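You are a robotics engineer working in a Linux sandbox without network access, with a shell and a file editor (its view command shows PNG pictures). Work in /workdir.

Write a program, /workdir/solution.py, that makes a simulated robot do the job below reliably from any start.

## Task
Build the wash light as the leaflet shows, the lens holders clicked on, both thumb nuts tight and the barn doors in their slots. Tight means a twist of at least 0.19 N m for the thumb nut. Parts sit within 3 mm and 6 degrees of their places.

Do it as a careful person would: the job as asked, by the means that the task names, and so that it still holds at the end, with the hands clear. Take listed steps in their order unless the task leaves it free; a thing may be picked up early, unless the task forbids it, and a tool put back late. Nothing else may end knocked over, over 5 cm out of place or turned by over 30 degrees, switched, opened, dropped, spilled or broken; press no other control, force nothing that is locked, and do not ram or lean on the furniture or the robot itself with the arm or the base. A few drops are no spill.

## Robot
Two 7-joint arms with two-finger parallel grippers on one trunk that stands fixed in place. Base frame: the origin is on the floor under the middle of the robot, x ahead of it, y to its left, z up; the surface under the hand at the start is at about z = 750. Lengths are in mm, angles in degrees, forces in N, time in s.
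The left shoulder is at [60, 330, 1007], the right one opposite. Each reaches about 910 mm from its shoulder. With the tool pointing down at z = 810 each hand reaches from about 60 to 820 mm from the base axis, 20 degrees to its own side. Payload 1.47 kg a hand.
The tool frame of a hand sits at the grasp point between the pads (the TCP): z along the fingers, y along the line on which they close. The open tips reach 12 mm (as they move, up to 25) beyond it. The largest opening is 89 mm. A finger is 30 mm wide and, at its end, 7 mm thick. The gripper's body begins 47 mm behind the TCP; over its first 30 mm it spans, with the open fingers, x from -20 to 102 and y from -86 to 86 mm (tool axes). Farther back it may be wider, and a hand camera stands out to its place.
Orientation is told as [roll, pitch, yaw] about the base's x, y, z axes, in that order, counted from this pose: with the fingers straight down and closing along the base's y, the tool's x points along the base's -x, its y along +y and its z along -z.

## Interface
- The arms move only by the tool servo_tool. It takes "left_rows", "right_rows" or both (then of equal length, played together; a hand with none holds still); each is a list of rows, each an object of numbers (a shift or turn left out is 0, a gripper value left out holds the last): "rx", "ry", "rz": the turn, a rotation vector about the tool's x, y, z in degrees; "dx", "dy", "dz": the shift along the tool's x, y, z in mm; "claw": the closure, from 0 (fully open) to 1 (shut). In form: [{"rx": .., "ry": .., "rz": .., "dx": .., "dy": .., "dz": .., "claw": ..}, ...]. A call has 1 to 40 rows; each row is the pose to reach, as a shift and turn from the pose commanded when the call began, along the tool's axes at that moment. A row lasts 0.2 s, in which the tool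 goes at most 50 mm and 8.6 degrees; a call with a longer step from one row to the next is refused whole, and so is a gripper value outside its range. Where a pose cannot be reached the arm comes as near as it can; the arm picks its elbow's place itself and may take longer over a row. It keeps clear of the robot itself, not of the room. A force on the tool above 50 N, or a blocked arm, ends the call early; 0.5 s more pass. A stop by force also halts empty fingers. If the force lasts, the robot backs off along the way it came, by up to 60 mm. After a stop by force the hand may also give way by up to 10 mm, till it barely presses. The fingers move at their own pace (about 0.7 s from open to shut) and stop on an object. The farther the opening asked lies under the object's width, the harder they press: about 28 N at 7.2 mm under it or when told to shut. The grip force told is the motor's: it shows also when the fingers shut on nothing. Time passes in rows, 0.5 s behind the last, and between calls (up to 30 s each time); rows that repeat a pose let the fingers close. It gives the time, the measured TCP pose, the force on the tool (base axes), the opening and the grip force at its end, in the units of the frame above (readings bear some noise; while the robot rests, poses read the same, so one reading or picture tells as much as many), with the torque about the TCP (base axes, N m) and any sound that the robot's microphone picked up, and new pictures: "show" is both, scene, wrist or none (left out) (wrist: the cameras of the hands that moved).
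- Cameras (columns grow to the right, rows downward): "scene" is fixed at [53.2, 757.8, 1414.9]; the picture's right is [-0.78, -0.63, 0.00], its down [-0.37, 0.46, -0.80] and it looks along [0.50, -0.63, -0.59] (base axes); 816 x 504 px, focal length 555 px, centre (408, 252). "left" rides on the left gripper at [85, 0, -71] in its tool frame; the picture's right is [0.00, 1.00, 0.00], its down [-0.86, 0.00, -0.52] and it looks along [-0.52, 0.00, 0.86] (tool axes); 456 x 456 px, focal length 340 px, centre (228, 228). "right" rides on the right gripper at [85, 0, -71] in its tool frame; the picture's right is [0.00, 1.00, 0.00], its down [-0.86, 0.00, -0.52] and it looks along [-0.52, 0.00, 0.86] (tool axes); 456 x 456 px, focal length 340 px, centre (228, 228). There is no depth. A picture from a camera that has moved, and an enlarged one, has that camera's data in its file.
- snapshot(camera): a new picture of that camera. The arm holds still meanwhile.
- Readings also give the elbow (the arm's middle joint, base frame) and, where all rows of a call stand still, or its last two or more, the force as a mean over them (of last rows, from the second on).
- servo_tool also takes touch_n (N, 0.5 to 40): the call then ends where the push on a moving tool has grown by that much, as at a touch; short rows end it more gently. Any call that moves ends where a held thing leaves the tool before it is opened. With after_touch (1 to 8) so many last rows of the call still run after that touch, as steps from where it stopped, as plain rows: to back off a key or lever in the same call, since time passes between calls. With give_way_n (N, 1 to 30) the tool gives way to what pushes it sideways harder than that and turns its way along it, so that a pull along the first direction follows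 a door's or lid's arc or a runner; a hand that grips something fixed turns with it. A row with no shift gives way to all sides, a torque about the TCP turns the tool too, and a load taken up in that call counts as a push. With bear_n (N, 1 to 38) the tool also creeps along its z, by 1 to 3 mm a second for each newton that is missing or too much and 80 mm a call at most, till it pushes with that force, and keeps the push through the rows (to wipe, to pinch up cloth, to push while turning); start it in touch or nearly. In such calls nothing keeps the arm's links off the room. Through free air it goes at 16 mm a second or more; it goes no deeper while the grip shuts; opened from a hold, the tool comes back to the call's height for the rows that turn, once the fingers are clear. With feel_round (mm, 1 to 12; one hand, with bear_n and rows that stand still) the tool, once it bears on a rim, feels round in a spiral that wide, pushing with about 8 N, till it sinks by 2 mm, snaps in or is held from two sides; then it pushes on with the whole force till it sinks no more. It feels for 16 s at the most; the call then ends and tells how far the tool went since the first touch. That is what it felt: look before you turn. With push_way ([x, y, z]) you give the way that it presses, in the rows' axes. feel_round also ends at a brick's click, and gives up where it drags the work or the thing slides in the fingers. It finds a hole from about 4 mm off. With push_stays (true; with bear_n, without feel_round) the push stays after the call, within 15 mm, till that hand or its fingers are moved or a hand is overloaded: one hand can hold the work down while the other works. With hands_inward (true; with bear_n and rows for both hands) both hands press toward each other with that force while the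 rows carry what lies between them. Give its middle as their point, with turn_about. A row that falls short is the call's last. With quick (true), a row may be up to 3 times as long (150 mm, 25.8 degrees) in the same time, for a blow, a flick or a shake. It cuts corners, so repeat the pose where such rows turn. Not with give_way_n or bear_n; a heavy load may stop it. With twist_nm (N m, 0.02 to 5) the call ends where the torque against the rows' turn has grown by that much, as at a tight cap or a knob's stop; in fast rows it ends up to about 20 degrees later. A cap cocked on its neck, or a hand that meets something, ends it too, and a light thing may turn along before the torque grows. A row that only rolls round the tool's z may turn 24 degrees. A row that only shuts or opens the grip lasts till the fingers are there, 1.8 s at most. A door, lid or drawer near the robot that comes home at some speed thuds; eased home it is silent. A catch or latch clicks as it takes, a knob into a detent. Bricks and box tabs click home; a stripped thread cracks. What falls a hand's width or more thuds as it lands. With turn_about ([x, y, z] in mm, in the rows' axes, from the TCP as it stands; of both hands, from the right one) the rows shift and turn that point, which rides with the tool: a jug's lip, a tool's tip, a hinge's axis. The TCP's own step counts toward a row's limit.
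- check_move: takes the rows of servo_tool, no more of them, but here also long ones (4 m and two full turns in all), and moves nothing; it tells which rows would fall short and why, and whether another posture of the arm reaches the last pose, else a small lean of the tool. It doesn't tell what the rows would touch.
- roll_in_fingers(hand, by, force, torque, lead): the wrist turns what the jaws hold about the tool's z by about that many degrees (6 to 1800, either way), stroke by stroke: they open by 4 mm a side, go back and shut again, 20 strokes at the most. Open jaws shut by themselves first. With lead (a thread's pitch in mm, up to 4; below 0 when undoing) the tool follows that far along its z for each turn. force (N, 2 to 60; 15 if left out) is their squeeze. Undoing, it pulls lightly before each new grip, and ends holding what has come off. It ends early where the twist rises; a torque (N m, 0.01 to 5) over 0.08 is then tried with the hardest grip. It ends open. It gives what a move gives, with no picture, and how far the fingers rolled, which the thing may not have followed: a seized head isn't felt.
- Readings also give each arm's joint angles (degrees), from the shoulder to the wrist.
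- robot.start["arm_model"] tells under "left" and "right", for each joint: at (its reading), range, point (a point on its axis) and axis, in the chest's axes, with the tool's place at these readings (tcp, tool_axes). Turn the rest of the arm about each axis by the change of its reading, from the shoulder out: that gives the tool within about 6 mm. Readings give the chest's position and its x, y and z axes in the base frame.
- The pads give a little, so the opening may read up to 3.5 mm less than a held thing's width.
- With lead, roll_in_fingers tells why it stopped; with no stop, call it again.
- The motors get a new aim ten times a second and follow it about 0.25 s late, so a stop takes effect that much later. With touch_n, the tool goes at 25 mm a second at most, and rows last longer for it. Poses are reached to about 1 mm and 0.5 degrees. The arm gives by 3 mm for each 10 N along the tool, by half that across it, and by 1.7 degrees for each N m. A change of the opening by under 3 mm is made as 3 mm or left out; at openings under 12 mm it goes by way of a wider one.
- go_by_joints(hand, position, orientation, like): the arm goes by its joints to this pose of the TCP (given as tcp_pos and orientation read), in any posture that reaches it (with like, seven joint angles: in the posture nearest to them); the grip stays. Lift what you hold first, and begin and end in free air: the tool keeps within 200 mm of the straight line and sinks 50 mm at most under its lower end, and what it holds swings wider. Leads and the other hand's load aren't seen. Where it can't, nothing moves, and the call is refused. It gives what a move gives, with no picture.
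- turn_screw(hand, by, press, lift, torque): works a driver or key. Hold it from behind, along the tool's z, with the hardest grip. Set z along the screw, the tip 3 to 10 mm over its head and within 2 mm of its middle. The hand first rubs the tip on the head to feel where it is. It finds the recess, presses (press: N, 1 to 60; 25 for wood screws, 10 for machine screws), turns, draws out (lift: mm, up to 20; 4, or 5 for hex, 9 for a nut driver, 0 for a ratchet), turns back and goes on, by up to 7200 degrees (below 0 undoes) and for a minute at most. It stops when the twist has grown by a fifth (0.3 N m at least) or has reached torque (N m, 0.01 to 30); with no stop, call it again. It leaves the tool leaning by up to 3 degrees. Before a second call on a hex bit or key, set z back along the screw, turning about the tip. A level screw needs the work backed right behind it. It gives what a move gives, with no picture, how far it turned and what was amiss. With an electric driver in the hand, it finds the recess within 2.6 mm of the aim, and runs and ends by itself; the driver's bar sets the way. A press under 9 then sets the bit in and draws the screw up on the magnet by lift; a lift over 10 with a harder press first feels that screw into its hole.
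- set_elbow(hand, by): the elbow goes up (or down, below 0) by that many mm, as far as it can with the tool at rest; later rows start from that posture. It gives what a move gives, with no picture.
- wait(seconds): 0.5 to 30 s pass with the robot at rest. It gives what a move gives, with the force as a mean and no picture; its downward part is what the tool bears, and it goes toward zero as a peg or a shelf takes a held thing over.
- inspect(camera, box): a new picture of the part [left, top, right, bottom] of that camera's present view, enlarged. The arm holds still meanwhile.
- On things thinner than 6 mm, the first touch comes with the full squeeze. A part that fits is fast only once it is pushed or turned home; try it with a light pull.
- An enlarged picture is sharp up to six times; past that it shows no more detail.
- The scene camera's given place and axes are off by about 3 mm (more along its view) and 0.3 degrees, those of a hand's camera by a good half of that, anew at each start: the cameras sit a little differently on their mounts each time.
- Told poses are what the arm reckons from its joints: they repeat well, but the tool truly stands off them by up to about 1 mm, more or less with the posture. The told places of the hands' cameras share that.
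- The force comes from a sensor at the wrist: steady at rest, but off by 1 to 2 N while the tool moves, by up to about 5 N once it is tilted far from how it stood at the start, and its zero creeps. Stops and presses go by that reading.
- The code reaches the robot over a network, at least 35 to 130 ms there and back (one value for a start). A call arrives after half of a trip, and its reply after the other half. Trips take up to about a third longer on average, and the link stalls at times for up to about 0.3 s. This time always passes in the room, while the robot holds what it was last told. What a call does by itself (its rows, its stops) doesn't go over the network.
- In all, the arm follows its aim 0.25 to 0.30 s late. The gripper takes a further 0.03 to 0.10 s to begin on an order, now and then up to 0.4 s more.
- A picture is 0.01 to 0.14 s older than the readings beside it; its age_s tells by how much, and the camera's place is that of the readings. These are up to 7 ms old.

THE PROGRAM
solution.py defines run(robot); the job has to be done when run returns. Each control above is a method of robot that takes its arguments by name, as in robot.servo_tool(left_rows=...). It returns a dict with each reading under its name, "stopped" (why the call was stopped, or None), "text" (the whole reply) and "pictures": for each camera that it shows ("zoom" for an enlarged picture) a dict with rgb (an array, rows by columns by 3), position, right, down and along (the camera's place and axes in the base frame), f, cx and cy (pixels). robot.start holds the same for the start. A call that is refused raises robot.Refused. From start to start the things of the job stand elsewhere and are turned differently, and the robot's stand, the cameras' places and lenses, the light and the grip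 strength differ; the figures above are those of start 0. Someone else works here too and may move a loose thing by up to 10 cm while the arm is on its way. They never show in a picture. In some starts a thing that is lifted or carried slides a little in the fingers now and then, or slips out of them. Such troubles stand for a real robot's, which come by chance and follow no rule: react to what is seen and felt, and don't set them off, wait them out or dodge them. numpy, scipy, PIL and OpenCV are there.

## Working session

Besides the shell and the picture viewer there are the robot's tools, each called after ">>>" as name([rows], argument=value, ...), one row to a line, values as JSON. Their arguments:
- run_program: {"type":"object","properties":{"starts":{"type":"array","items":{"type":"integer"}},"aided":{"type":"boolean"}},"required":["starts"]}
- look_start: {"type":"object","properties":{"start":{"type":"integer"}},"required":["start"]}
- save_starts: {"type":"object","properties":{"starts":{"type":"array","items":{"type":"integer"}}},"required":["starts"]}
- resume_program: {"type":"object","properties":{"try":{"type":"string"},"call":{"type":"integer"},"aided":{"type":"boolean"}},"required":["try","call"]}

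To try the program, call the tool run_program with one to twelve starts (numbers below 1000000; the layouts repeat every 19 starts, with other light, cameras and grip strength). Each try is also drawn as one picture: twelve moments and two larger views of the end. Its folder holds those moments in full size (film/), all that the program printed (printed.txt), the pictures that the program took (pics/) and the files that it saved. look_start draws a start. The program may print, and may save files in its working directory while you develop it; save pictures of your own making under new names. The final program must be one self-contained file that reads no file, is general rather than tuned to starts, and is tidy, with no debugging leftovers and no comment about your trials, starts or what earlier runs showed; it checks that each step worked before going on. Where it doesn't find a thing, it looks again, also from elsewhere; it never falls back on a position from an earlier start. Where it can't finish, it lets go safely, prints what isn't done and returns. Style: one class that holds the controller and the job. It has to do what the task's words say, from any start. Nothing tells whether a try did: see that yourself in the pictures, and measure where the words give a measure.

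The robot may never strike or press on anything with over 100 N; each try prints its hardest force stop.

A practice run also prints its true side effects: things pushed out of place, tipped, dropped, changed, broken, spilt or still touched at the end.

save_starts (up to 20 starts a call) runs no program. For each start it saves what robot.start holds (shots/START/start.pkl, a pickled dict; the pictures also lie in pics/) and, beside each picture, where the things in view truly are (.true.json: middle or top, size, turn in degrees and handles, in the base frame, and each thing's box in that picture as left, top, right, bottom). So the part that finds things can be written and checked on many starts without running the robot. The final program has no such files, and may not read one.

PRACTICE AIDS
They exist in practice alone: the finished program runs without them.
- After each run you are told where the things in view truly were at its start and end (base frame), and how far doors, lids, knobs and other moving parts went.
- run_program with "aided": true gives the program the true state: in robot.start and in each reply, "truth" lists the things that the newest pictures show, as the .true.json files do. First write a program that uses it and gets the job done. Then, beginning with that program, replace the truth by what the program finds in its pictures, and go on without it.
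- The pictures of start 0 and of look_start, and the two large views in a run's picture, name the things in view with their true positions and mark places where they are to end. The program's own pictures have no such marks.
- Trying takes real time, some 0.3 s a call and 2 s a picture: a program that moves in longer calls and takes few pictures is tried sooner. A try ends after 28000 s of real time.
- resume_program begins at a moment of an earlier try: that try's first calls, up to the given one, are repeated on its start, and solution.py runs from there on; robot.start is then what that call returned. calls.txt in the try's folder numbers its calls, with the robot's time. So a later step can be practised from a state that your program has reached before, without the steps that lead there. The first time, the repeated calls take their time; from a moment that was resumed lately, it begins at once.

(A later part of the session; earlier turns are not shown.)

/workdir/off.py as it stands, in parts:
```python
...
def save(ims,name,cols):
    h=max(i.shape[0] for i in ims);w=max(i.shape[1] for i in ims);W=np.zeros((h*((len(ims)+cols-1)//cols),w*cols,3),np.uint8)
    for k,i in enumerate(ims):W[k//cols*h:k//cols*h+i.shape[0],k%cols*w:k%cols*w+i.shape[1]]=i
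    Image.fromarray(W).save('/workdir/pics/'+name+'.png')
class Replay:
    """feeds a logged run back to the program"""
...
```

```bash
cd /workdir && cat src/f_robot.py
```

```text
# ---------------------------------------------------------------- the controller and the job

class Setback(Exception):
    """A step did not work; it can be tried again."""


class WashLight:
    SURVEY = ((300, 160, 1100, 10, 0), (560, 170, 1100, 10, 0), (700, 230, 1090, 165, 20),
              (600, 360, 1100, 60, 0), (330, 330, 1100, 70, 0))
    BENCH = (530, 50), (380, 620)
    LEANS = (0, 8, -8, 16, -16, 24, 32)
    LOOK = 65.0
    TORQUE = 0.28
    PATIENCE = 8

    def __init__(self, robot):
        self.robot, self.readings = robot, dict(robot.start)
        self.mounts = {hand: inverse(self.tcp(hand)) @ camera_of(robot.start["pictures"][hand]) for hand in SIDES}
        self.bench = {hand: np.array([80.0, 118.0, 102.0]) for hand in SIDES}
        self.floor = 750.0
        self.top, self.ground = None, np.full(SHAPE, self.floor, np.float32)
        self.housing = self.rack = self.held = self.strayed = None
        self.loose, self.built, self.shunned, self.mistaken, self.slack, self.sounds = [], [], [], [], [], []
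        self.steps = [list(step) for step in STEPS]
        self.parked = set()

    # ------------------------------------------------------------ readings and moves

    def call(self, control, **arguments):
        try:
            reply = getattr(self.robot, control)(**arguments)
        except self.robot.Refused as refusal:
            raise Setback(f"a move was refused: {refusal}") from refusal
        self.readings.update(reply)
        self.sounds += [sound for sound in ("snap", "click", "pop", "crack") if sound in str(reply.get("heard"))]
        return reply

    def tcp(self, hand):
        roll, pitch, yaw = self.readings[hand + "_orientation"]
        return pose(self.readings[hand + "_tcp_pos"], yaw, pitch, roll) @ DOWN

    def opening(self, hand):
        return self.readings[hand + "_grip_width"]

    def holds(self, hand):
        return self.held is not None and self.held.hand == hand

    def play(self, hand, rows, **options):
        """Run rows; a part that has left the fingers meanwhile is a setback."""
        reply = self.call("servo_tool", **{hand + "_rows": rows}, **options)
        if self.holds(hand) and (abs(self.opening(hand) - self.held.width) > min(3.0, 0.6 * self.held.width)):
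            self.strayed, self.held = thing_of(self.held.kind, self.tcp(hand) @ self.held.frame), None
            raise Setback("it slipped out of the fingers")
        return reply

    def move(self, hand, goals, step=40.0, opening=None, **options):
        """Go straight through these poses; tells whether the move was stopped."""
        poses, here, turned = [], self.tcp(hand), 0.0
        for goal in goals:
            shift, turn = (np.linalg.norm(part) for part in difference(here, goal))
            count = int(max(shift / step, turn / 7.6)) + 1
            poses += [between(here, goal, (i + 1) / count) for i in range(count)]
            here, turned = goal, turned + turn
        size = 20 if turned > 150 else 40
        grip = {} if opening is None else {"claw": closure(opening)}
        for first in range(0, len(poses), size):
            if first and np.linalg.norm(difference(self.tcp(hand), poses[first - 1])[0]) > 8:
                return True
            rows = [dict(zip(("dx", "dy", "dz", "rx", "ry", "rz"), map(float, np.r_[difference(self.tcp(hand), goal)])),
                         **grip) for goal in poses[first:first + size]]
            if self.play(hand, rows, **options)["stopped"]:
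                return True
        return False

    def rise(self, hand, by, step=30.0):
        path = [within_reach(hand, shifted(self.tcp(hand), (0, 0, by * share)), 2) for share in (0.4, 1)]
        self.move(hand, path, step)

    def set_fingers(self, hand, opening):
        return self.call("servo_tool", **{hand + "_rows": [{"claw": closure(opening)}]})

    def bear(self, hand, force, rows, **options):
        """Push straight down with this force for so many rows."""
        down = [float(value) for value in -self.tcp(hand)[2, :3]]
        reply = self.play(hand, [{"dz": 0.0}] * rows, bear_n=force, push_way=down, **options)
        self.log(hand, "bear %s %s" % (force, options), reply)  #DEV
        return reply

    def ease(self, hand):
        """Take the push off, so that the arm does not spring when the fingers open."""
        if self.readings[hand + "_wrist_force"][2] > 4:
            self.bear(hand, 1.5, 6, give_way_n=1)

    def release(self, hand):
        self.ease(hand)
        width, self.held = self.held.width, None
        self.set_fingers(hand, max(width + 8, 14))
        self.rise(hand, 45, 9.0)

    def travel(self, hand, goal, opening=None):
        """Go to a pose through free air, no higher than needed to clear what stands on the way."""
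        self.park(next(other for other in SIDES if other != hand))
        self.parked.discard(hand)
        self.swing(hand, goal, opening)

    def swing(self, hand, goal, opening=None):
        if not self.holds(hand):
            self.straighten(hand, 55)
        path = sweep(hand, self.tcp(hand), goal)
        points = underside(self.opening(hand))
        if opening is not None:
            points = np.vstack([points, underside(opening)])
        if self.holds(hand):
            points = np.vstack([points, apply(self.held.frame, np.vstack(hull_points(self.held.kind.solid)))])
        heights = grown(self.heights(), 24)
        needed = [frame[2, 3] + 14 + np.max(heights[cells(placed)] - placed[:, 2])
                  for frame in path for placed in [apply(frame, points)]]
        needed = ndimage.maximum_filter1d(np.maximum(needed, [frame[2, 3] for frame in path]), 3)
        needed = np.minimum(np.maximum.accumulate(needed), np.maximum.accumulate(needed[::-1])[::-1])
        path = [within_reach(hand, shifted(frame, (0, 0, z - frame[2, 3]))) for frame, z in zip(path, needed)]
        stopped = self.move(hand, [path[0], *path, path[-1], goal], 30.0 if self.holds(hand) else 40.0, opening)
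        if not stopped and self.at(hand, goal, 12.0) and not self.at(hand, goal, 2.0):
            self.move(hand, [goal])
        if stopped or not self.at(hand, goal, 4.0):
            self.shunned.append((hand, goal))
            self.straighten(hand, 20)
            raise Setback("the arm does not get there")

    def at(self, hand, goal, tolerance):
        shift, turn = difference(self.tcp(hand), goal)
        return np.linalg.norm(shift) < tolerance and np.linalg.norm(turn) < tolerance / 2

    def straighten(self, hand, twist):
        """If the arm is twisted by more than this, bring its elbow back over the line to the hand."""
        joints, side = self.readings[hand + "_joint angles"], SIDES[hand]
        if abs(joints[2]) < twist:
            return
        lack = self.floor + 240 + 60 * self.holds(hand) - self.tcp(hand)[2, 3]
        if lack > 0:
            self.rise(hand, lack, 40.0)
        here = self.tcp(hand)
        like = [-side * bearing(hand, here), 10, 0, joints[3], 0, 70, side * wrist_turn(hand, here)]
        with contextlib.suppress(Setback):
            self.call("go_by_joints", hand=hand, position=list(self.readings[hand + "_tcp_pos"]),
                      orientation=list(self.readings[hand + "_orientation"]), like=[float(angle) for angle in like])

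    def park(self, hand):
        if hand not in self.parked:
            self.swing(hand, tool((290, 560 * SIDES[hand], 1040), 110 * SIDES[hand]))
            self.straighten(hand, 30)
            self.parked.add(hand)

    # ------------------------------------------------------------ looking

    def look(self, hand):
        """A picture of a hand's camera, taken when the arm has come to rest."""
        picture = self.play(hand, [{"dz": 0.0}], show="wrist")["pictures"][hand]
        smooth = cv2.GaussianBlur(np.asarray(picture["rgb"], np.float32), (0, 0), 0.6)
        bench = bench_colour(smooth)
        self.bench[hand] = self.bench[hand] if bench is None else bench
        view = SimpleNamespace(hand=hand, tcp=self.tcp(hand), camera=self.tcp(hand) @ self.mounts[hand],
                               f=picture["f"], centre=np.array([picture["cx"], picture["cy"]]), smooth=smooth,
                               bench=self.bench[hand], colours=None)
        view.open = finger_mask(view, view.tcp, self.opening(hand))
        return view

    def look_from(self, hand, goal):
        self.travel(hand, goal, 89)
        return self.look(hand)

    def lookouts(self):
        """Hands and poses whose pictures cover the whole bench."""
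        return [(hand, tool((x, side * y, z), side * yaw, lean))
                for hand, side in SIDES.items() for x, y, z, yaw, lean in self.SURVEY]

    def lookouts_over(self, spot, height, turns, hand=None):
        """A hand and poses from which it sees a spot from several sides."""
        hand = hand or max(SIDES, key=lambda name: 60 * (name not in self.parked) - apart(spot, SHOULDERS[name]))
        over = within_reach(hand, tool((spot[0], spot[1], self.floor + height), 0), 25)
        turns = sorted(turns, key=lambda turn: -turn * wrist_turn(hand, self.tcp(hand)))
        return [(hand, tool(over[:3, 3], bearing(hand, over) + 180 + turn)) for turn in turns]

    def calibrate(self, hand):
        """Find how the camera truly sits on its hand by looking at the housing from four sides."""
        lookouts = self.lookouts_over(self.housing[:3, 3], BOARD + 130, (-140, -50, 40, 130), hand)
        views = [self.look_from(*lookout) for lookout in lookouts]
        housing = self.find_big(HOUSING, views, self.housing[:3, 3], (130, 130))
        if housing is None:
            raise Setback("the housing is not where it was")

        def place(x, view):
            return view.camera @ inverse(view.camera @ pose(x[4:7], *x[7:10])) @ nudged(housing, x[:4])

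        found = fit(HOUSING.model, views, place, (3, 3, 0.4, 1, 2.2, 2.2, 2.2, 0.17, 0.17, 0.17), gap=2.5)
        print("calib", hand, found.x.round(2), round(found.support, 2))  #DEV
        if found.support < 0.7:
            raise Setback("the housing looks different from side to side")
        self.mounts[hand] = self.mounts[hand] @ pose(found.x[4:7], *found.x[7:10])
        self.housing = nudged(housing, found.x[:4])
        return views

    def find_big(self, kind, views, middle, half, height=0.0):
        """The frame of the housing, the cover or the rack, or None."""
        doors = [(thing.kind, inverse(self.rack) @ thing.frame) for thing in self.on(kind) if kind is RACK]
        plates = [apply(place, grid(np.linspace(-0.8, 0.8, 6) * door.length, (0,), (0,)))[:, :2] for door, place in doors]
        pattern = kind.pattern + [("dark", 70, np.vstack(plates))] if doors else kind.pattern
        for _, frame in matches(pattern, views, self.floor + height, middle, half, 3):
            found = measure(kind, frame, views, blockers=[(door.model, frame @ place) for door, place in doors])
            if found.support > 0.55:
                return shifted(found.frame, (0, 0, -found.x[2]))
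        return None

    def find_small(self, kind, views, middle, half):
        """Note the parts of a kind that stand free on the bench and are not known yet."""
        heights = with_things(self.ground, self.things())
        found = []
        for score, frame in matches(kind.pattern, views, self.floor, middle, half, 10):
            if (score > 0.35 and heights[cells(frame[:3, 3])] < self.floor + 5
                    and not any(thing.kind is kind and apart(thing.frame[:3, 3], frame[:3, 3]) < 8
                                for thing in self.mistaken)):
                fitted = measure(kind, frame, views)
                if fitted.support > 0.45 and score + fitted.support > 1.05:
                    found.append((score + fitted.support, fitted.frame))
        found.sort(key=lambda match: -match[0])
        self.loose += [thing_of(kind, frame) for _, frame in found[:self.unseen(kind)]]

    def find(self, kind, views, middle, half):
        """Look for a thing in these pictures and note it; tells whether it was found."""
        if kind is HOUSING:
            covered = any(part is COVER for part, _ in self.built)
            frame = self.find_big(COVER if covered else HOUSING, views, middle, half, COVER_FOOT * covered)
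            if frame is not None:
                frame = frame @ pose((0, 0, -COVER_FOOT * covered))
                self.shift(HOUSING, frame @ pose(yaw=180 * (abs(wrap(heading(frame) - heading(self.housing))) > 90)))
            return frame is not None
        if kind is RACK:
            frame = self.find_big(RACK, views, middle, half)
            if frame is not None:
                self.shift(RACK, frame)
            return frame is not None
        if kind is COVER:
            frame = self.find_big(COVER, views, middle, half)
            self.loose += [] if frame is None else [thing_of(COVER, frame)]
        elif not is_door(kind):
            self.find_small(kind, views, middle, half)
        return not self.unseen(kind)

    def search(self, kind, spot):
        """Look for a thing round the spot where it was last, then over the whole bench."""
        views = []
        print("  search", kind.name, np.round(spot))  #DEV
        for lookout in self.lookouts_over(spot, 290, (-120, 0, 120)) + self.lookouts():
            views.append(self.look_from(*lookout))
            if self.find(kind, views, *((spot, (170, 170)) if len(views) < 3 else self.BENCH)):
                return
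        self.mistaken = []
        raise Setback(f"the {kind.name} is not to be seen")

    def take_stock(self):
        """Find the housing, set the cameras right on it, and find all the parts."""
        views = [self.look_from(*lookout) for lookout in self.lookouts()]
        self.housing = self.find_big(HOUSING, views, *self.BENCH)
        if self.housing is None:
            raise Setback("the housing is not to be seen")
        close = [view for hand in reversed(SIDES) for view in self.calibrate(hand)]
        for view in views + close:
            view.camera = view.tcp @ self.mounts[view.hand]
        self.housing = with_yoke(self.housing, close)
        self.rack = pose()
        self.loose = [thing_of(door, pose((0, y, RACK_FLOOR)), RACK) for door, y in RACKED]
        if not self.find(RACK, views, *self.BENCH):
            self.search(RACK, self.housing[:3, 3])
        self.find(COVER, views, *self.BENCH)
        self.top, self.ground = backdrop(views, self.floor, self.things())
        for kind in (HOLDER, LENS, SPACER, NUT):
            self.find(kind, views, *self.BENCH)
        print("stock", [(t.kind.name[-6:], *t.frame[:2, 3].round().astype(int).tolist()) for t in self.loose])  #DEV

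    # ------------------------------------------------------------ what is known of the bench

    def unseen(self, kind):
        """How many parts of a kind are still wanted and not found."""
        return (sum(wanted is kind for step in self.steps for wanted, _ in step)
                - sum(thing.kind is kind for thing in self.loose))

    def on(self, base):
        return [thing for thing in self.loose if thing.base is base]

    def shift(self, base, frame):
        """Note that the housing or the rack stands at this frame, with what is on it."""
        change = frame @ inverse(self.rack if base is RACK else self.housing)
        for thing in self.on(base):
            thing.frame = change @ thing.frame
        self.rack, self.housing = (frame, self.housing) if base is RACK else (self.rack, frame)

    def forget(self, thing):
        self.loose = [other for other in self.loose if other is not thing]

    def things(self):
        """All that stands on the bench."""
        things = [thing_of(kind, frame) for kind, frame in ((HOUSING, self.housing), (RACK, self.rack))
                  if frame is not None]
        return things + self.loose + [thing_of(kind, self.housing @ seat) for kind, seat in self.built]

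    def heights(self, without=None):
        return with_things(self.ground, [thing for thing in self.things() if thing is not without])

    def charts(self, without=None):
        heights = self.heights(without)
        return [grown(heights, margin) for margin in MARGINS]

    # ------------------------------------------------------------ choosing how to hold a part

    def rate(self, hand, goal, points, charts, lift):
        """How good a pose of the tool is for working; below -100 if it will not do."""
        spare = min(spare_reach(hand, goal), spare_reach(hand, shifted(goal, (0, 0, lift))))
        turn, radius = abs(wrist_turn(hand, goal)), apart(goal[:3, 3], SHOULDERS[hand])
        if spare < 7 or turn > 155:
            return -1000.0
        placed = apply(goal, points)
        index = cells(placed)
        room = sum(bool(np.all(placed[:, 2] > chart[index])) for chart in charts)
        shunned = sum(name == hand and apart(frame[:3, 3], goal[:3, 3]) < 30
                      and abs(wrap(heading(frame) - heading(goal))) < 50 for name, frame in self.shunned)
        if room == 0:
            return -1000.0
        return (3 * np.sqrt(room) - max(0, 40 - spare) / 15 - max(0, 300 - radius) / 25
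                - max(0, turn - 120) / 25 - 5 * shunned)

    def put_poses(self, hand, kind, seat, grip, charts):
        """For each turn of the grip about the seat's upright, how good the tool's pose is."""
        points, rated = underside(kind.width + 8), {}
        inward = self.housing[:2, 3] - seat[:2, 3]
        for turn in kind.turns:
            goal = seat @ pose((0, 0, kind.stop), turn) @ grip
            sight = goal[:2, 0] @ inward / max(np.linalg.norm(inward), 20)
            rated[turn] = self.rate(hand, goal, points, charts, kind.entry - kind.stop + 25) + 1.2 * sight
        return rated

    def choose(self, kind, seat):
        """The best part, hand, grip and turns for filling a seat; with no seat, for picking up."""
        options, puts, seat_charts = [], {}, self.charts()
        things = [thing for thing in self.loose if thing.kind is kind]
        for thing in [thing for thing in things if thing.base is HOUSING] or things:
            charts, points = self.charts(thing), underside(kind.opening)
            for hand, lean in itertools.product(SIDES, self.LEANS):
                grip = grip_on(kind, lean)
                if (hand, lean) not in puts:
                    puts[hand, lean] = (dict.fromkeys(kind.turns, 0.0) if seat is None
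                                        else self.put_poses(hand, kind, seat, grip, seat_charts))
                for turn in kind.turns:
                    put = max(((turn + more) % 360 for more in kind.symmetry), key=puts[hand, lean].get)
                    goal = thing.frame @ pose(yaw=turn) @ grip
                    score = (self.rate(hand, goal, points, charts, self.LOOK) + puts[hand, lean][put]
                             - abs(lean) / 5 - 0.5 * (hand in self.parked)
                             - abs(wrap(heading(goal) - heading(self.tcp(hand)))) / 400)
                    if score > -100:
                        options.append(SimpleNamespace(score=score, thing=thing, hand=hand, grip=grip, lean=lean,
                                                       turn=turn, put=put))
        return max(options, key=lambda option: option.score, default=None)

    def free_place(self, hand):
        """A clear place on the bench for the held part, if possible one that both hands reach."""
        kind, grip = self.held.kind, inverse(self.held.frame)
        room = CELL * ndimage.distance_transform_edt(self.top & (self.heights() < self.floor + 1))
        size = max(np.hypot(piece.a, piece.b * (piece.form == "block")) for piece in kind.solid)
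        charts, points, options = self.charts(), underside(kind.opening), []
        for x, y in grid(range(260, 760, 20), range(-500, 501, 20)):
            if room[cells((x, y))] > size + 12:
                spare = min(spare_reach(name, tool((x, y, self.floor + 100), 0)) for name in SIDES)
                options.append((min(room[cells((x, y))] - size, 45) + min(spare, 50) / 2
                                - apart((x, y), self.housing[:3, 3]) / 20, x, y))
        for _, x, y in sorted(options, reverse=True):
            rated = {turn: self.rate(hand, pose((x, y, self.floor), turn) @ grip, points, charts, 45)
                     for turn in ANY_TURN}
            if max(rated.values()) > 0:
                return pose((x, y, self.floor), max(rated, key=rated.get))
        raise Setback("there is no room to put it down")
```

```bash
cd /workdir && cat src/g_job.py
```

```text
    # ------------------------------------------------------------ measuring from close by

    def measure_rack(self, view):
        doors = [(thing.kind.model, thing.frame) for thing in self.on(RACK)]
        found = measure(RACK, self.rack, [view], 2.0, doors)
        print("  rack", found.x.round(1), round(found.support, 2), found.count)  #DEV
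        if found.support < 0.6 or found.count < 30:
            self.strayed = thing_of(RACK, self.rack)
            raise Setback("the rack is not where it was")
        self.shift(RACK, shifted(found.frame, (0, 0, self.floor - found.frame[2, 3])))

    def measure_work(self, view, spread=2.0):
        """Fit the housing with what is built on it."""
        model, screens = list(HOUSING.model), [(thing.kind.model, thing.frame) for thing in self.on(HOUSING)]
        for kind, seat in self.built:
            if kind is COVER:
                model, screens = raised(COVER.model, seat), []
            elif kind is HOLDER:
                model += raised(HOLDER.model, seat)
            else:
                screens.append((kind.model, self.housing @ seat))
        if self.holds(view.hand):
            screens.append((self.held.kind.model, view.tcp @ self.held.frame))
        level = shifted(self.housing, (0, 0, self.floor - self.housing[2, 3]))
        found = fit(model, [view], lambda x, _: nudged(level, x), (spread, spread, 0.7, spread / 2), screens,
                    reach=2.5 * spread + 2)
        print("  work", found.x.round(2), round(found.support, 2), found.count, found.error.round(2))  #DEV
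        if found.support < 0.62 or found.count < 40:
            self.strayed = thing_of(HOUSING, self.housing)
            raise Setback("the housing is not where it was")
        self.shift(HOUSING, found.frame)

    def measure_loose(self, view, thing):
        """Measure a part that waits to be picked up."""
        if thing.base is RACK:
            return self.measure_rack(view)
        if is_door(thing.kind):
            return self.measure_work(view)
        found = measure(thing.kind, thing.frame, [view], 3.0)
        print("  spot", found.x.round(1), round(found.support, 2), found.count)  #DEV
        if found.support < 0.62 or found.count < 20:
            self.forget(thing)
            self.mistaken.append(thing)
            self.strayed = thing
            raise Setback("it is not where it was")
        thing.frame = found.frame

    def measure_held(self, view):
        """Find how the part sits between the fingers."""
        held = self.held
        if is_door(held.kind):
            return
        pivot = pose((0, 0, tip_depth(held.width) - 5))

        def place(x, _):
            return view.tcp @ pivot @ pose(x[:3], x[5], x[3], x[4]) @ inverse(pivot) @ held.frame

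        spread = (1.5, 0.5, 1.5, 1.5, 0.5, 1.5) if held.kind is COVER else (0.1, 0.5, 2.0, 0.3, 0.01, 0.01)
        found = fit(held.kind.model, [view], place, spread, reach=7.0, gap=1.0)
        print("  held", found.x.round(2), round(found.support, 2), found.count)  #DEV
        if found.support > 0.6:
            held.frame = inverse(view.tcp) @ found.frame

    def measure_placed(self, view, kind, seat):
        """How far a part stands off its seat (x, y, z), or None if it is not to be seen near it."""
        frame = self.housing @ seat
        screens = [(other.model, self.housing @ place) for other, place in self.built
                   if other is not HOLDER and not np.allclose(place, seat)]
        screens += [([disc(2.6, 0, STUD_TOP, at) for at in STUDS], self.housing)]
        spread = (0.8, 0.8, 2.5) + ((0.5, 1.5) if is_door(kind) else (0.3, 0.01))
        found = fit(SPACER_TOP if kind is SPACER else kind.model, [view],
                    lambda x, _: nudged(frame, x[:4]) @ pose(roll=x[4]), spread, screens, reach=9.0)
        print("  placed", found.x.round(2), round(found.support, 2), found.count, found.error.round(2))  #DEV
        return found.x[:3] if found.support > 0.5 and found.count > 15 else None

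    # ------------------------------------------------------------ picking up and putting down

    def fetch(self, choice):
        hand, thing, kind = choice.hand, choice.thing, choice.thing.kind
        grip = pose(yaw=choice.turn) @ choice.grip
        self.travel(hand, shifted(thing.frame @ grip, (0, 0, self.LOOK)), kind.opening)
        self.measure_loose(self.look(hand), thing)
        goal = thing.frame @ grip
        if self.move(hand, [shifted(goal, (0, 0, 35)), goal], 5.0, touch_n=6):
            self.shunned.append((hand, goal))
            raise Setback("the fingers met something on their way down")
        self.measure_loose(self.look(hand), thing)
        if not self.at(hand, thing.frame @ grip, 4.0):
            raise Setback("the fingers are not round it")
        self.set_fingers(hand, 0)
        self.log(hand, "grip")  #DEV
        self.forget(thing)
        if abs(self.opening(hand) - kind.width) > min(3.0, 0.6 * kind.width):
            self.set_fingers(hand, kind.opening)
            self.strayed = thing
            raise Setback("the fingers did not get it")
        frame = inverse(self.tcp(hand)) @ thing.frame
        frame[1, 3] = 0
        self.held = SimpleNamespace(hand=hand, kind=kind, frame=frame, width=self.opening(hand), base=thing.base,
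                                    origin=inverse(self.rack) @ thing.frame if thing.base is RACK else thing.frame)
        self.rise(hand, 25, 6.0)

    def carrying(self, place, height):
        """The tool's pose with which the held part is at this height over a place."""
        return shifted(place @ inverse(self.held.frame), (0, 0, height))

    def height_over(self, hand, place):
        return (self.tcp(hand) @ self.held.frame)[2, 3] - place[2, 3]

    def lower(self, hand, place, entry, stop):
        """Lower the held part from above its entry till it touches or is this high over its place."""
        self.move(hand, [self.carrying(place, entry + 4)], 4.0)
        if apart(self.tcp(hand)[:3, 3], self.carrying(place, 0)[:3, 3]) > 0.6:
            self.move(hand, [self.carrying(place, entry + 3)])
        self.move(hand, [self.carrying(place, stop)], 1.5, touch_n=4)
        self.log(hand, "down %.1f off %s" % (self.height_over(hand, place), (inverse(place) @ self.tcp(hand) @ self.held.frame)[:2, 3].round(1)))  #DEV

    def feel_in(self, hand, place):
        """Bring the held part into its hole or onto its stud; tells whether it went in."""
        kind = self.held.kind
        self.lower(hand, place, kind.entry, kind.stop - (0 if kind is SPACER else 2))
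        for force, rows, options in ((5, 4, dict(give_way_n=1)), (8, 10, dict(feel_round=3)), (8, 10, dict(feel_round=6))):
            if self.height_over(hand, place) < kind.entered:
                break
            self.bear(hand, force, rows, **options)
        print("  end %.1f" % self.height_over(hand, place))  #DEV
        return self.height_over(hand, place) < kind.entered

    def put_down(self, anew=False):
        """Put the held part back where it came from, or at a new place on the bench."""
        held, hand = self.held, self.held.hand
        if held.base is RACK:
            self.travel(hand, self.carrying(self.rack @ held.origin, 70))
            self.measure_rack(self.look(hand))
            place = self.rack @ held.origin
            self.move(hand, [self.carrying(place, 25)], 10.0, touch_n=6)
            if not self.feel_in(hand, place):
                raise Setback("the door does not go back into the rack")
        else:
            place = self.free_place(hand) if anew or held.base is HOUSING else held.origin
            self.travel(hand, self.carrying(place, 25))
            self.lower(hand, place, 10, -10)
            place = shifted(place, np.r_[(self.tcp(hand) @ held.frame - place)[:2, 3], 0])
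        self.release(hand)
        self.loose.append(thing_of(held.kind, place, RACK if held.base is RACK else None))

    # ------------------------------------------------------------ building a part in

    def install(self, hand, seat):
        """Carry the held part to its seat and set it in."""
        kind = self.held.kind
        for _ in range(2):
            self.travel(hand, self.carrying(self.housing @ seat, kind.entry + 14))
            view = self.look(hand)
            self.measure_held(view)
            if kind is not COVER:
                self.measure_work(view)
            if self.click_on(hand, self.housing @ seat) if kind is HOLDER else self.feel_in(hand, self.housing @ seat):
                return
            self.ease(hand)
            self.rise(hand, 20, 5.0)
        raise Setback("it does not go in")

    def click_on(self, hand, place):
        """Push the held lens holder onto its LED; tells whether it clicked or at least sits on it."""
        self.sounds = []
        self.lower(hand, place, HOLDER.entry, -1.5)
        for rows, options in ((7, dict(give_way_n=2)), (10, dict(feel_round=3))):
            if not self.clicked():
                self.bear(hand, 19, rows, **options)
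        return self.clicked() or self.height_over(hand, place) < HOLDER.entered

    def clicked(self):
        return self.sounds[-1:] in (["snap"], ["click"])

    def press_home(self, hand, seat):
        """Press with the fingertips on a lens holder that sits on its LED and has not clicked."""
        yaw = heading(self.tcp(hand))
        for force in (24, 32):
            top = tool(apply(self.housing @ seat, (0, 0, 20 + tip_depth(22))), yaw)
            self.travel(hand, shifted(top, (0, 0, 18)), 22)
            self.move(hand, [shifted(top, (0, 0, -2))], 2.0, touch_n=4)
            self.bear(hand, force, 10, give_way_n=2)
            self.ease(hand)
            self.rise(hand, 45, 9.0)
            if self.clicked():
                return

    def draw_near(self, hand):
        """With the cover's knob still in the fingers, slide the work into the arms' reach if it is not."""
        spots = np.vstack([np.c_[STUDS, [160] * 2], np.c_[np.array(SOCKETS)[:, :2], [195] * 4]])
        outline = np.vstack(hull_points(HOUSING.solid + COVER.solid))
        others = grown(with_things(self.ground, self.loose + [thing_of(RACK, self.rack)]), 8) > self.floor + 5

        def lacks(frame):
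            return [max(0, 14 - max(spare_reach(name, tool(spot, 0)) for name in SIDES)) for spot in apply(frame, spots)]

        def cost(way):
            blocked = any(others[cells(apply(shifted(self.housing, way * share), outline))].any() for share in (0.5, 1))
            return 5 * sum(lacks(shifted(self.housing, way))) + np.linalg.norm(way) + 1000 * (blocked and way.any())

        if not any(lacks(self.housing)[:2]) and all(self.choose(kind, self.housing @ seat) for kind, seat in self.steps[-1]):
            return
        way = min((np.r_[step, 0] for radius in (0, 14, 22, 30, 38) for step in ring(radius, 24)), key=cost)
        print("  draw", way.round(), cost(way), cost(way * 0))  #DEV
        if way.any():
            self.move(hand, [shifted(self.tcp(hand), way)], 2.5, touch_n=20)
            self.bear(hand, 1.5, 5, give_way_n=1)
            self.shift(HOUSING, shifted(self.housing, np.r_[(self.tcp(hand) @ self.held.frame - self.housing)[:2, 3], 0]))

    def check(self, hand, kind, seat):
        """See that the part just let go is in its seat."""
        self.strayed = thing_of(kind, self.housing @ seat)
        if is_door(kind):
            yaw = min((heading(self.tcp(hand)) + turn for turn in (-60, 60)),
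                      key=lambda yaw: abs(wrap(yaw - bearing(hand, self.tcp(hand)) - 180)))
            self.travel(hand, within_reach(hand, tool(apply(self.housing @ seat, (0, 0, 135)), yaw), 20), 89)
        view = self.look(hand)
        if kind is COVER:
            found = measure(COVER, self.housing @ seat, [view], 3.0)
            print("  cover", found.x.round(2), round(found.support, 2), found.count)  #DEV
            if found.support > 0.6:
                self.shift(HOUSING, found.frame @ inverse(seat))
        off = self.measure_placed(view, kind, seat)
        if kind is HOLDER and off is not None and not self.clicked():
            self.press_home(hand, seat)
        if kind is HOLDER and self.clicked():
            self.strayed = None
            return
        if off is None:
            raise Setback("it is not in its place")
        self.strayed = None
        if kind is HOLDER or np.hypot(*off[:2]) > 2.5 or off[2] > (NUT.entry if kind is NUT else 3.0):
            self.loose.append(thing_of(kind, shifted(self.housing @ seat, off), HOUSING))
            raise Setback("it does not sit right")

    def tighten(self, seat):
        """Turn a thumb nut down till it is tight."""
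        def grip(turn, tips):
            return self.housing @ seat @ tool((0, 0, tips + tip_depth(NUT.width)), turn)

        charts, points = self.charts(), underside(NUT.opening)
        points = points[points[:, 2] < 0]
        rated = {(hand, turn): self.rate(hand, grip(turn, 14), points, charts, 25) - 0.5 * (hand in self.parked)
                 + 1.2 * grip(turn, 0)[:2, 0] @ (self.housing - self.housing @ seat)[:2, 3] / 60
                 for hand in SIDES for turn in ANY_TURN}
        hand, turn = max(rated, key=rated.get)
        if rated[hand, turn] < -100:
            raise Setback("no hand reaches it upright")
        self.travel(hand, within_reach(hand, grip(turn, 45), 5), NUT.opening)
        view = self.look(hand)
        self.measure_work(view)
        self.measure_placed(view, NUT, seat)  #DEV
        self.move(hand, [grip(turn, 28), grip(turn, 14)], 3.0, touch_n=6)
        for _ in range(5):
            reply = self.call("roll_in_fingers", hand=hand, by=1080, lead=0.5, torque=self.TORQUE)
            self.log(hand, "roll", reply)  #DEV
            if reply["stopped"]:
                break
            self.move(hand, [grip(heading(self.tcp(hand)) - heading(self.housing), 14)], 3.0, touch_n=6)
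        self.rise(hand, 32, 8.0)
        self.travel(hand, within_reach(hand, grip(turn, 45), 5), NUT.opening)
        view = self.look(hand)
        self.measure_work(view, 4.0)
        off = self.measure_placed(view, NUT, seat)
        if "twist" not in str(reply["stopped"]) or off is None or off[2] > 2.2:
            raise Setback("it is not tight")

    # ------------------------------------------------------------ the job

    def next_part(self):
        """Build in one part of the leaflet's present step: the one that is hardest to reach."""
        step = next(step for step in self.steps if step)
        for kind, _ in step:
            if self.unseen(kind):
                self.search(kind, self.housing[:3, 3])
        choices = [self.choose(kind, self.housing @ seat) for kind, seat in step]
        index = min(range(len(step)), key=lambda i: choices[i].score if choices[i] else -100)
        (kind, seat), choice = step[index], choices[index]
        if choice is None:
            return self.hand_on(kind)
        print(len(self.built), kind.name, choice.hand, choice.thing.frame[:2, 3].round(), choice.lean, choice.turn, choice.put)  #DEV
        hand, turned = choice.hand, seat @ pose(yaw=choice.put - choice.turn)
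        if kind is COVER:
            self.travel(hand, shifted(self.housing @ seat @ pose(yaw=choice.put) @ choice.grip, (0, 0, 30)))
            self.measure_work(self.look(hand))
        self.fetch(choice)
        self.install(hand, turned)
        if kind is COVER:
            self.draw_near(hand)
        self.release(hand)
        self.check(hand, kind, seat)
        self.built.append(step.pop(index))
        self.slack += [seat] if kind is NUT else []

    def hand_on(self, kind):
        """Move a part that no hand can both take and set in to a better place on the bench."""
        choice = None if is_door(kind) else self.choose(kind, None)
        if choice is None:
            raise Setback(f"no hand can bring the {kind.name} to its place")
        self.fetch(choice)
        self.put_down(anew=True)
        raise Setback("it had to be handed on")

    def advance(self):
        """Do the next thing that is due."""
        if self.top is None:
            self.take_stock()
        elif self.strayed and (self.strayed.kind is HOUSING or self.strayed.kind is RACK or self.unseen(self.strayed.kind)):
            if self.held and self.held.kind is COVER:
                self.put_down()
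            self.search(self.strayed.kind, self.strayed.frame[:3, 3])
        elif self.held:
            self.put_down()
        elif self.slack:
            self.tighten(self.slack[0])
            self.slack.pop(0)
        else:
            self.next_part()
        self.strayed = None

    def build(self):
        setbacks, progress = 0, None
        while (any(self.steps) or self.slack) and setbacks < self.PATIENCE:
            if progress != (len(self.built), len(self.slack)):
                setbacks, progress = 0, (len(self.built), len(self.slack))
                self.mark()  #DEV
            try:
                self.advance()
            except Setback as setback:
                print(f"Trying again: {setback}.")
                setbacks += 1
                self.back_off()
        self.finish()

    def back_off(self):
        """After a setback, get the working hand out of the work."""
        for hand in SIDES:
            if hand not in self.parked and self.tcp(hand)[2, 3] < self.floor + 200:
                with contextlib.suppress(Setback):
                    self.ease(hand)
                    self.rise(hand, 45, 9.0)

    def finish(self):
        """Let go of what is held, draw both hands back and say what is left undone."""
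        for _ in range(2):
            with contextlib.suppress(Setback):
                if self.held:
                    self.put_down()
            with contextlib.suppress(Setback):
                for hand in SIDES:
                    self.park(hand)
        undone = [f"{kind.name} not built in" for step in self.steps for kind, _ in step]
        undone += ["thumb nut not tight"] * len(self.slack)
        print("Not done: " + ", ".join(undone) if undone else "The wash light is built.")


def run(robot):
    WashLight(robot).build()
```

```bash
cd /workdir && cat build.py dev_tail.py off.py lg.py e2.py; ls runs; ls pics | tail -20; ls shots | head -30
```

```text
"""python3 build.py final | dev [state file] [experiment file]"""
import sys,glob,base64,re
src=''.join(open(f).read() for f in sorted(glob.glob('/workdir/src/*.py')))
if sys.argv[1]=='final':
    src=''.join(l for l in src.splitlines(True) if '#DEV' not in l)
else:
    src+=open('/workdir/dev_tail.py').read()
    st=[a for a in sys.argv[2:] if a.endswith('.pkl')]
    src+='STATE=%r\n'%(base64.b64encode(open(st[0],'rb').read()).decode() if st else None)
    for a in sys.argv[2:]:
        if a.endswith('.py'):src+=open(a).read()
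open('/workdir/solution.py','w').write(src);compile(src,'s','exec');print(len(src.splitlines()),'lines')


import pickle, base64, time, traceback
np.set_printoptions(precision=2, suppress=True, linewidth=200)
KINDS = {k.name: k for k in (HOUSING, COVER, RACK, HOLDER, LENS, SPACER, NUT, SHORT_DOOR, LONG_DOOR)}
_call = WashLight.call
def call(self, control, **a):
    self.n = getattr(self, "n", 0) + 1
    r = _call(self, control, **a)
    if (r.get("stopped") or r.get("heard")) and control != "roll_in_fingers" and "bear_n" not in a and ("touch_n" not in a or r.get("heard") or "force on the tool changed" not in r["stopped"]):
        print("   [%d] %s stopped=%s heard=%s" % (self.n, control, r.get("stopped"), r.get("heard")))
    LOG.append((self.n, control, a, slim(r)))
    if r.get("truth") and r.get("pictures") and self.held is not None:
        h = self.held; f = self.tcp(h.hand) @ h.frame
        c = apply(f, (0, 0, max(p.high for p in h.kind.solid) / 2))
        t = min(r["truth"], key=lambda t: np.linalg.norm(c - t["centre"]))
        off = self.tcp(h.hand)[:3, :3].T @ (t["centre"] - c)
        if np.linalg.norm(off) > 2 or t["tilt"] > 2:
            print("  TRUE held", t["name"], off.round(1), "tilt", t["tilt"])
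    return r
LOG = []
def slim(r):
    r = dict(r)
    r["truth"] = [{k: t[k] for k in ("name", "centre", "yaw", "tilt")} for t in r.get("truth") or []] if r.get("pictures") else []
    r["pictures"] = {c: {k: v for k, v in p.items() if k != "rgb"} for c, p in (r.get("pictures") or {}).items()}
    return r
WashLight.call = call
def log(self, hand, tag, reply=None):
    o = self.readings
    extra = ""
    if reply:
        extra = " ".join(l for l in reply["text"].split("\n") if not (l.split(":")[0].split("_", 1)[-1] in ("tcp_pos", "orientation", "wrist_force", "ft_torque", "grip_width", "grip_force", "joint angles", "elbow", "mean force") or l.startswith(("clock", "chest", "left joints allow", "right joints allow", "stops so far"))))
    print("  [%d]" % self.n, tag, o[hand + "_tcp_pos"], "F", o[hand + "_wrist_force"], "w", o[hand + "_grip_width"], "j", np.round(o[hand + "_joint angles"]).astype(int), extra.replace("the commanded pose is now the measured one", "").replace("tool went since the first touch", "")[:200])
WashLight.log = log
def mark(self):
    if self.top is None:
        return
    state = dict(mounts=self.mounts, housing=self.housing, rack=self.rack, parked=self.parked, floor=self.floor,
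                 loose=[(t.kind.name, t.frame, t.base and t.base.name) for t in self.loose], slack=self.slack, built=[(k.name, f) for k, f in self.built], steps=[[(k.name, f) for k, f in st] for st in self.steps], n=getattr(self, "n", 0),
                 top=self.top, ground=self.ground.astype(np.int16))
    import zlib
    open("state_%02d%s.pkl" % (len(self.built), "s" * len(self.slack)), "wb").write(zlib.compress(pickle.dumps(state)))
    print("mark", len(self.built), "call", state["n"], "t", self.readings["clock"])
WashLight.mark = mark
def restore(w, blob):
    import zlib
    s = pickle.loads(zlib.decompress(base64.b64decode(blob)))
    w.mounts, w.housing, w.rack, w.parked, w.floor, w.top, w.n = s["mounts"], s["housing"], s["rack"], s["parked"], s["floor"], s["top"], s["n"]
    w.ground = s["ground"].astype(np.float32)
    w.loose = [thing_of(KINDS[n], f, KINDS.get(b)) for n, f, b in s["loose"]]
    w.slack = s["slack"]
    w.built = [(KINDS[n], f) for n, f in s["built"]]
    w.steps = [[(KINDS[n], f) for n, f in st] for st in s["steps"]]
def run(robot):
    if STATE and not robot.start.get("pictures", {}).get("left") or STATE and not robot.start["pictures"].get("right"):
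        robot.start["pictures"] = {h: dict(right=[1, 0, 0], down=[0, 1, 0], along=[0, 0, 1], position=[0, 0, 0]) for h in SIDES}
    w = WashLight(robot)
    LOG.append((0, "start", STATE, slim(robot.start)))
    if STATE:
        restore(w, STATE)
    try:
        EXPERIMENT(w)
    except Exception:
        print(traceback.format_exc()[-1200:])
    pickle.dump(LOG, open("log.pkl", "wb"))
def EXPERIMENT(w):
    w.build()
import json,glob,pickle,os,time
from PIL import Image
src=''.join(open(f).read() for f in sorted(glob.glob('/workdir/src/*.py')))
exec(src)
np.set_printoptions(precision=2,suppress=True,linewidth=200)
CAM=np.eye(4);CAM[:3]=np.array([[0,1,0],[-.8565,0,-.516],[-.516,0,.8565],[85,0,-71]]).T
def lf(f,w=89,corr=np.eye(4)):
    p=json.load(open(f[:-4]+'.json'));cam=np.eye(4);cam[:3]=np.stack([p['right'],p['down'],p['along'],p['position']],1)
    rgb=np.array(Image.open(f).convert('RGB'))
    v=SimpleNamespace(camera=cam@corr,f=p['f'],centre=np.array([p['cx'],p['cy']]),rgb=rgb,smooth=cv2.GaussianBlur(rgb.astype(np.float32),(0,0),.6),colours=None)
    v.tcp=cam@inverse(CAM);v.bench=bench_colour(v.smooth);v.open=finger_mask(v,v.tcp,w)
    if v.bench is None:v.bench=np.array([80,120,100.])
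    return v
def lv(run,n,w=89,corr=np.eye(4)):
    return lf(sorted(glob.glob(f'/workdir/runs/{run}*/pics/{n:03d}_*.png'))[0],w,corr)
def resid(model,frame,view,blockers=(),gap=1.5):
    f=edge_profiles(model,frame,view,list(blockers),1.5,gap)
    if not f:return np.zeros((0,3)),np.zeros(0)
    o,w=edge_peaks(f)
    w=w*np.exp(-.5*(o/(.7*f.scale[:,None]))**2);i=w.argmax(1);k=np.arange(len(i));r=o[k,i]/f.scale;r[w[k,i]<.3]=np.nan
    return f.points,r
def draw(model,frame,view,k=2,blockers=(),im=None):
    if im is None:im=cv2.resize(view.rgb,None,fx=k,fy=k,interpolation=cv2.INTER_CUBIC)
    P,r=resid(model,frame,view,blockers)
    for p,e in zip(project(view,apply(frame,P))[0],r):cv2.circle(im,tuple(int(v) for v in p*k),1,(0,255,0) if abs(e)<.25 else (255,255,0) if abs(e)<.6 else (255,0,0),-1)
    return im
def truth(d):
    T=[]
    for t in pickle.load(open(d+'/truth.pkl','rb')):
        if not any(t['name']==u['name'] and apart(t['centre'],u['centre'])<3 for u in T):T.append(t)
    return T
def save(ims,name,cols):
    h=max(i.shape[0] for i in ims);w=max(i.shape[1] for i in ims);W=np.zeros((h*((len(ims)+cols-1)//cols),w*cols,3),np.uint8)
    for k,i in enumerate(ims):W[k//cols*h:k//cols*h+i.shape[0],k%cols*w:k%cols*w+i.shape[1]]=i
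    Image.fromarray(W).save('/workdir/pics/'+name+'.png')
class Replay:
    """feeds a logged run back to the program"""
    Refused=ValueError
    def __init__(s,d):
        s.d=glob.glob('/workdir/runs/'+d+'*')[0];s.log=pickle.load(open(s.d+'/log.pkl','rb'));s.i=0
        s.files=[f for f in sorted(glob.glob(s.d+'/pics/*.png')) if '/000_' not in f];s.k=0;s.start=dict(s.log[0][3])
        n=sum(len(l[3]['pictures']) for l in s.log[1:]);s.files=s.files[len(s.files)-n:];s.pic={}
        for l in s.log[1:]:
            for c in l[3]['pictures']:s.pic[l[0]]=s.files[s.k];s.k+=1
    def reply(s,l):
        r=dict(l[3]);r['pictures']={c:dict(p,rgb=np.array(Image.open(s.pic[l[0]]).convert('RGB'))) for c,p in r['pictures'].items()};return r
    def at(s,n):return next(l for l in s.log if l[0]==n)
    def __getattr__(s,name):
        def f(**a):
            s.i+=1
            if s.i>=len(s.log) or s.log[s.i][1]!=name:raise SystemExit('replay ends at %d (%s)'%(s.i,name))
            return s.reply(s.log[s.i])
        return f
    def view(s,n,w):
        l=s.at(n);r=s.reply(l);[w.readings.update(m[3]) for m in s.log if m[0]<=n];h=next(iter(r['pictures']))
        w.play=lambda *a,**k:r;v=w.look(h);del w.play;v.rgb=r['pictures'][h]['rgb'];return v
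    def world(s,k):
        import zlib
        w=WashLight(SimpleNamespace(start=pickle.load(open('/workdir/shots/0/start.pkl','rb'))));w.log=lambda *a:0;t=pickle.loads(zlib.decompress(open(s.d+'/state_%s.pkl'%(k if isinstance(k,str) else '%02d'%k),'rb').read()));K={k.name:k for k in(HOUSING,COVER,RACK,HOLDER,LENS,SPACER,NUT,SHORT_DOOR,LONG_DOOR)}
        w.mounts,w.housing,w.rack,w.top,w.ground=t['mounts'],t['housing'],t['rack'],t['top'],t['ground'].astype(np.float32)
        w.loose=[thing_of(K[n],f,K.get(b[0]) if b else None) for n,f,*b in t['loose']];w.built=[(K[n],f) for n,f in t['built']];w.steps=[[(K[n],f) for n,f in st] for st in t['steps']];return w
import sys,pickle,glob,numpy as np
from scipy.spatial.transform import Rotation as R
d=glob.glob('runs/'+sys.argv[1]+'*')[0];L=pickle.load(open(d+'/log.pkl','rb'));a,b=map(int,sys.argv[2:4])
for n,c,arg,r in L:
    if a<=n<=b and c!='start':
        h=arg.get('hand') or arg.get('camera') or [k for k in arg if k.endswith('rows')][0][:-5]
        rows=arg.get(h+'_rows',[]);o={k:v for k,v in arg.items() if not k.endswith('rows') and k not in('push_way','camera','hand')}
        if h+'_tcp_pos' not in r:print(n,c,h,r.get('clock'),r.get('heard') or '');continue
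        print(n,c[:5],h[0],len(rows),[round(v,1) for v in rows[-1].values()] if rows else '',o or '',r[h+'_tcp_pos'],r[h+'_orientation'],'F',r[h+'_wrist_force'],'w',r[h+'_grip_width'],'t',r['clock'],(r['stopped'] or '')[:60],r.get('heard') or '')
WashLight.PATIENCE = 1
002_start0
003_start0
004_start0
005_start0
006_start0
007_start0
008_start19
008_start24
008_start30
009_start20
009_start21
009_start22
009_start23
009_start25
009_start26
009_start27
009_start28
009_start29
009_start31
009_start32
009_start33
010_start19
010_start27
011_start19
011_start27
012_start19
013_start19
014_start19
014_start20
014_start22
014_start27
015_start20
015_start24
015_start30
015_start33
016_start34
016_start35
016_start36
016_start37
016_start39
016_start40
016_start49
016_start52
017_start36
g21.png
g22.png
g23.png
g24.png
g25.png
g26.png
g27.png
g28.png
g29.png
g30.png
g31.png
g32.png
g33.png
grounds.png
m0.png
m12.png
m18.png
m20.png
m23.png
m6.png
0
1
10
11
12
13
14
15
16
17
18
2
3
4
5
6
7
8
9
```

View /workdir/start0/pics/000_scene.png

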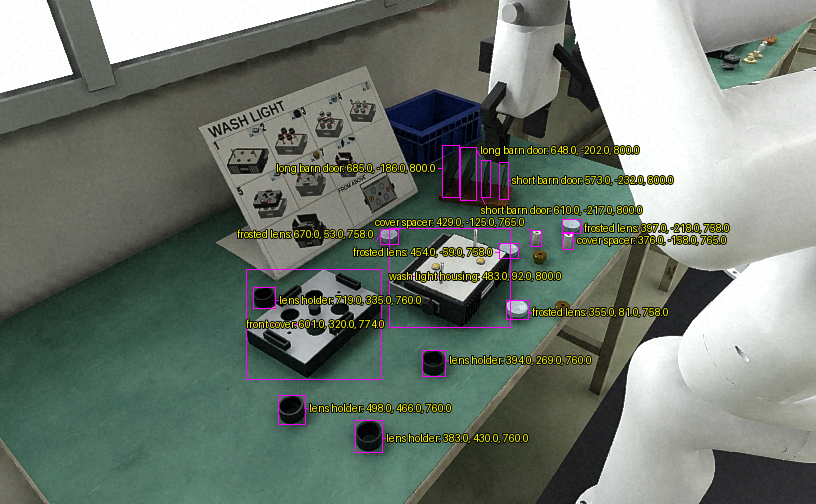

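```bash
cd /workdir && ls runs/016_start35 runs/016_start35/film | head -60; grep -rl "side effect" runs/016_start35 | head; tail -30 runs/016_start35/printed.txt | cut -c1-220; ls runs/016_start35/pics | tail -12
```

```text
runs/016_start35:
calls.txt
film
film.png
log.pkl
pics
printed.txt
solution.py
state_01.pkl
state_02.pkl
state_03.pkl
state_04.pkl
state_05.pkl
state_06.pkl
state_07.pkl
state_08.pkl
state_09.pkl
state_10.pkl
state_11.pkl
state_12.pkl
state_12s.pkl
state_13.pkl
state_13s.pkl

runs/016_start35/film:
00_0s.png
01_46s.png
02_83s.png
03_143s.png
04_211s.png
05_296s.png
06_415s.png
07_633s.png
08_942s.png
09_1162s.png
10_1360s.png
11_1576s.png
  [279] roll [441.5, 18.9, 876.3] F [-0.4, -0.3, 0.5] w 39.3 j [ -21   23   65  119  -26   53 -175] fingers rolled: 1040.0 strokes: 7
  [281] roll [441.4, 19.4, 875.8] F [-0.4, -0.4, 0.6] w 39.3 j [ -22   23   66  119  -26   54 -175] fingers rolled: 900.0 strokes: 6
  [283] roll [441.0, 19.7, 877.9] F [-0.2, -0.2, 0.6] w 39.5 j [  4  12  36 120  -9  50 -31] fingers rolled: 232.0 strokes: 4 stopped: the twist at the wrist rose to the torque asked for
  work [-0.7   0.48 -0.15  0.37] 0.94 473 [0.03 0.04 0.06 0.03]
  placed [-0.79  1.04 -1.01  0.   -0.  ] 0.91 67 [0.09 0.38 0.55 0.3  0.01]
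mark 13 call 286 t 931.2
13 long barn door right [ 540. -380.] 0 0 180
  rack [ 0.7  0.  -0.3 -0.1] 0.92 362
  rack [-1.  -0.4 -0.5 -0.1] 0.81 228
  [292] grip [541.2, -380.1, 844.2] F [0.6, -0.3, 0.5] w 2.1 j [  10   13  -16  124    6   44 -105] 
  TRUE held long barn door [ 0.8  3.5 14.9] tilt 7
  work [-0.35 -0.22  0.14 -0.35] 0.85 519 [0.05 0.03 0.09 0.04]
  [297] down 12.6 off [-0.1 -0. ] [496.4, -43.9, 931.9] F [0.6, -0.4, 0.5] w 1.6 j [ 32  11   2 109   0  59 -54] 
  [298] bear 5 {'give_way_n': 1} [497.0, -43.6, 931.7] F [0.3, -1.0, 4.8] w 1.6 j [ 32  11   2 109   0  59 -54] 
Trying again: it slipped out of the fingers.
  search long barn door [497. -41. 823.]
Trying again: the long barn door is not to be seen.
  search long barn door [497. -41. 823.]
Trying again: the long barn door is not to be seen.
  search long barn door [497. -41. 823.]
Trying again: the long barn door is not to be seen.
  search long barn door [497. -41. 823.]
Trying again: the long barn door is not to be seen.
  search long barn door [497. -41. 823.]
Trying again: the long barn door is not to be seen.
  search long barn door [497. -41. 823.]
Trying again: the long barn door is not to be seen.
  search long barn door [497. -41. 823.]
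Trying again: the long barn door is not to be seen.
Not done: long barn door not built in, long barn door not built in, short barn door not built in, short barn door not built in
570_left.json
570_left.png
573_right.json
573_right.png
575_right.json
575_right.png
578_right.json
578_right.png
580_right.json
580_right.png
582_right.json
582_right.png
```

```bash
cd /workdir && cat > t10.py <<'E'
from off import *
ims=[]
for run,first in (('016_start35',299),('016_start36',292),('016_start40',0)):
    r=Replay(run)
    if not first:
        first=next(l[0] for l in r.log if l[3].get('stopped') and 'left' in l[3]['stopped'] and 'tool' in l[3]['stopped'] and 'force' not in l[3]['stopped'])
    for l in r.log:
        if l[3].get('stopped') and 'force on' not in l[3]['stopped'] and l[1]=='servo_tool' and 'bear_n' not in l[2]: print(run,l[0],l[3]['stopped'][:150])
    ns=[n for n in sorted(r.pic) if n>first+2][:3]
    print(run,ns)
    ims+=[np.array(Image.open(r.pic[n]).convert('RGB')) for n in ns]
save(ims,'h1',3)
E
python3 t10.py
```

```text
016_start35 129 stopped in row 9 (left hand): the held thing left the tool; the commanded pose is now the measured one
016_start35 140 stopped in row 9 (right hand): the held thing left the tool; the commanded pose is now the measured one
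016_start35 [302, 304, 306]
016_start36 299 stopped in row 16 (right hand): the held thing left the tool; the commanded pose is now the measured one
016_start36 [296, 302, 304]
016_start40 226 stopped in row 4 (left hand): the held thing left the tool; the commanded pose is now the measured one
016_start40 [163, 165, 169]
```

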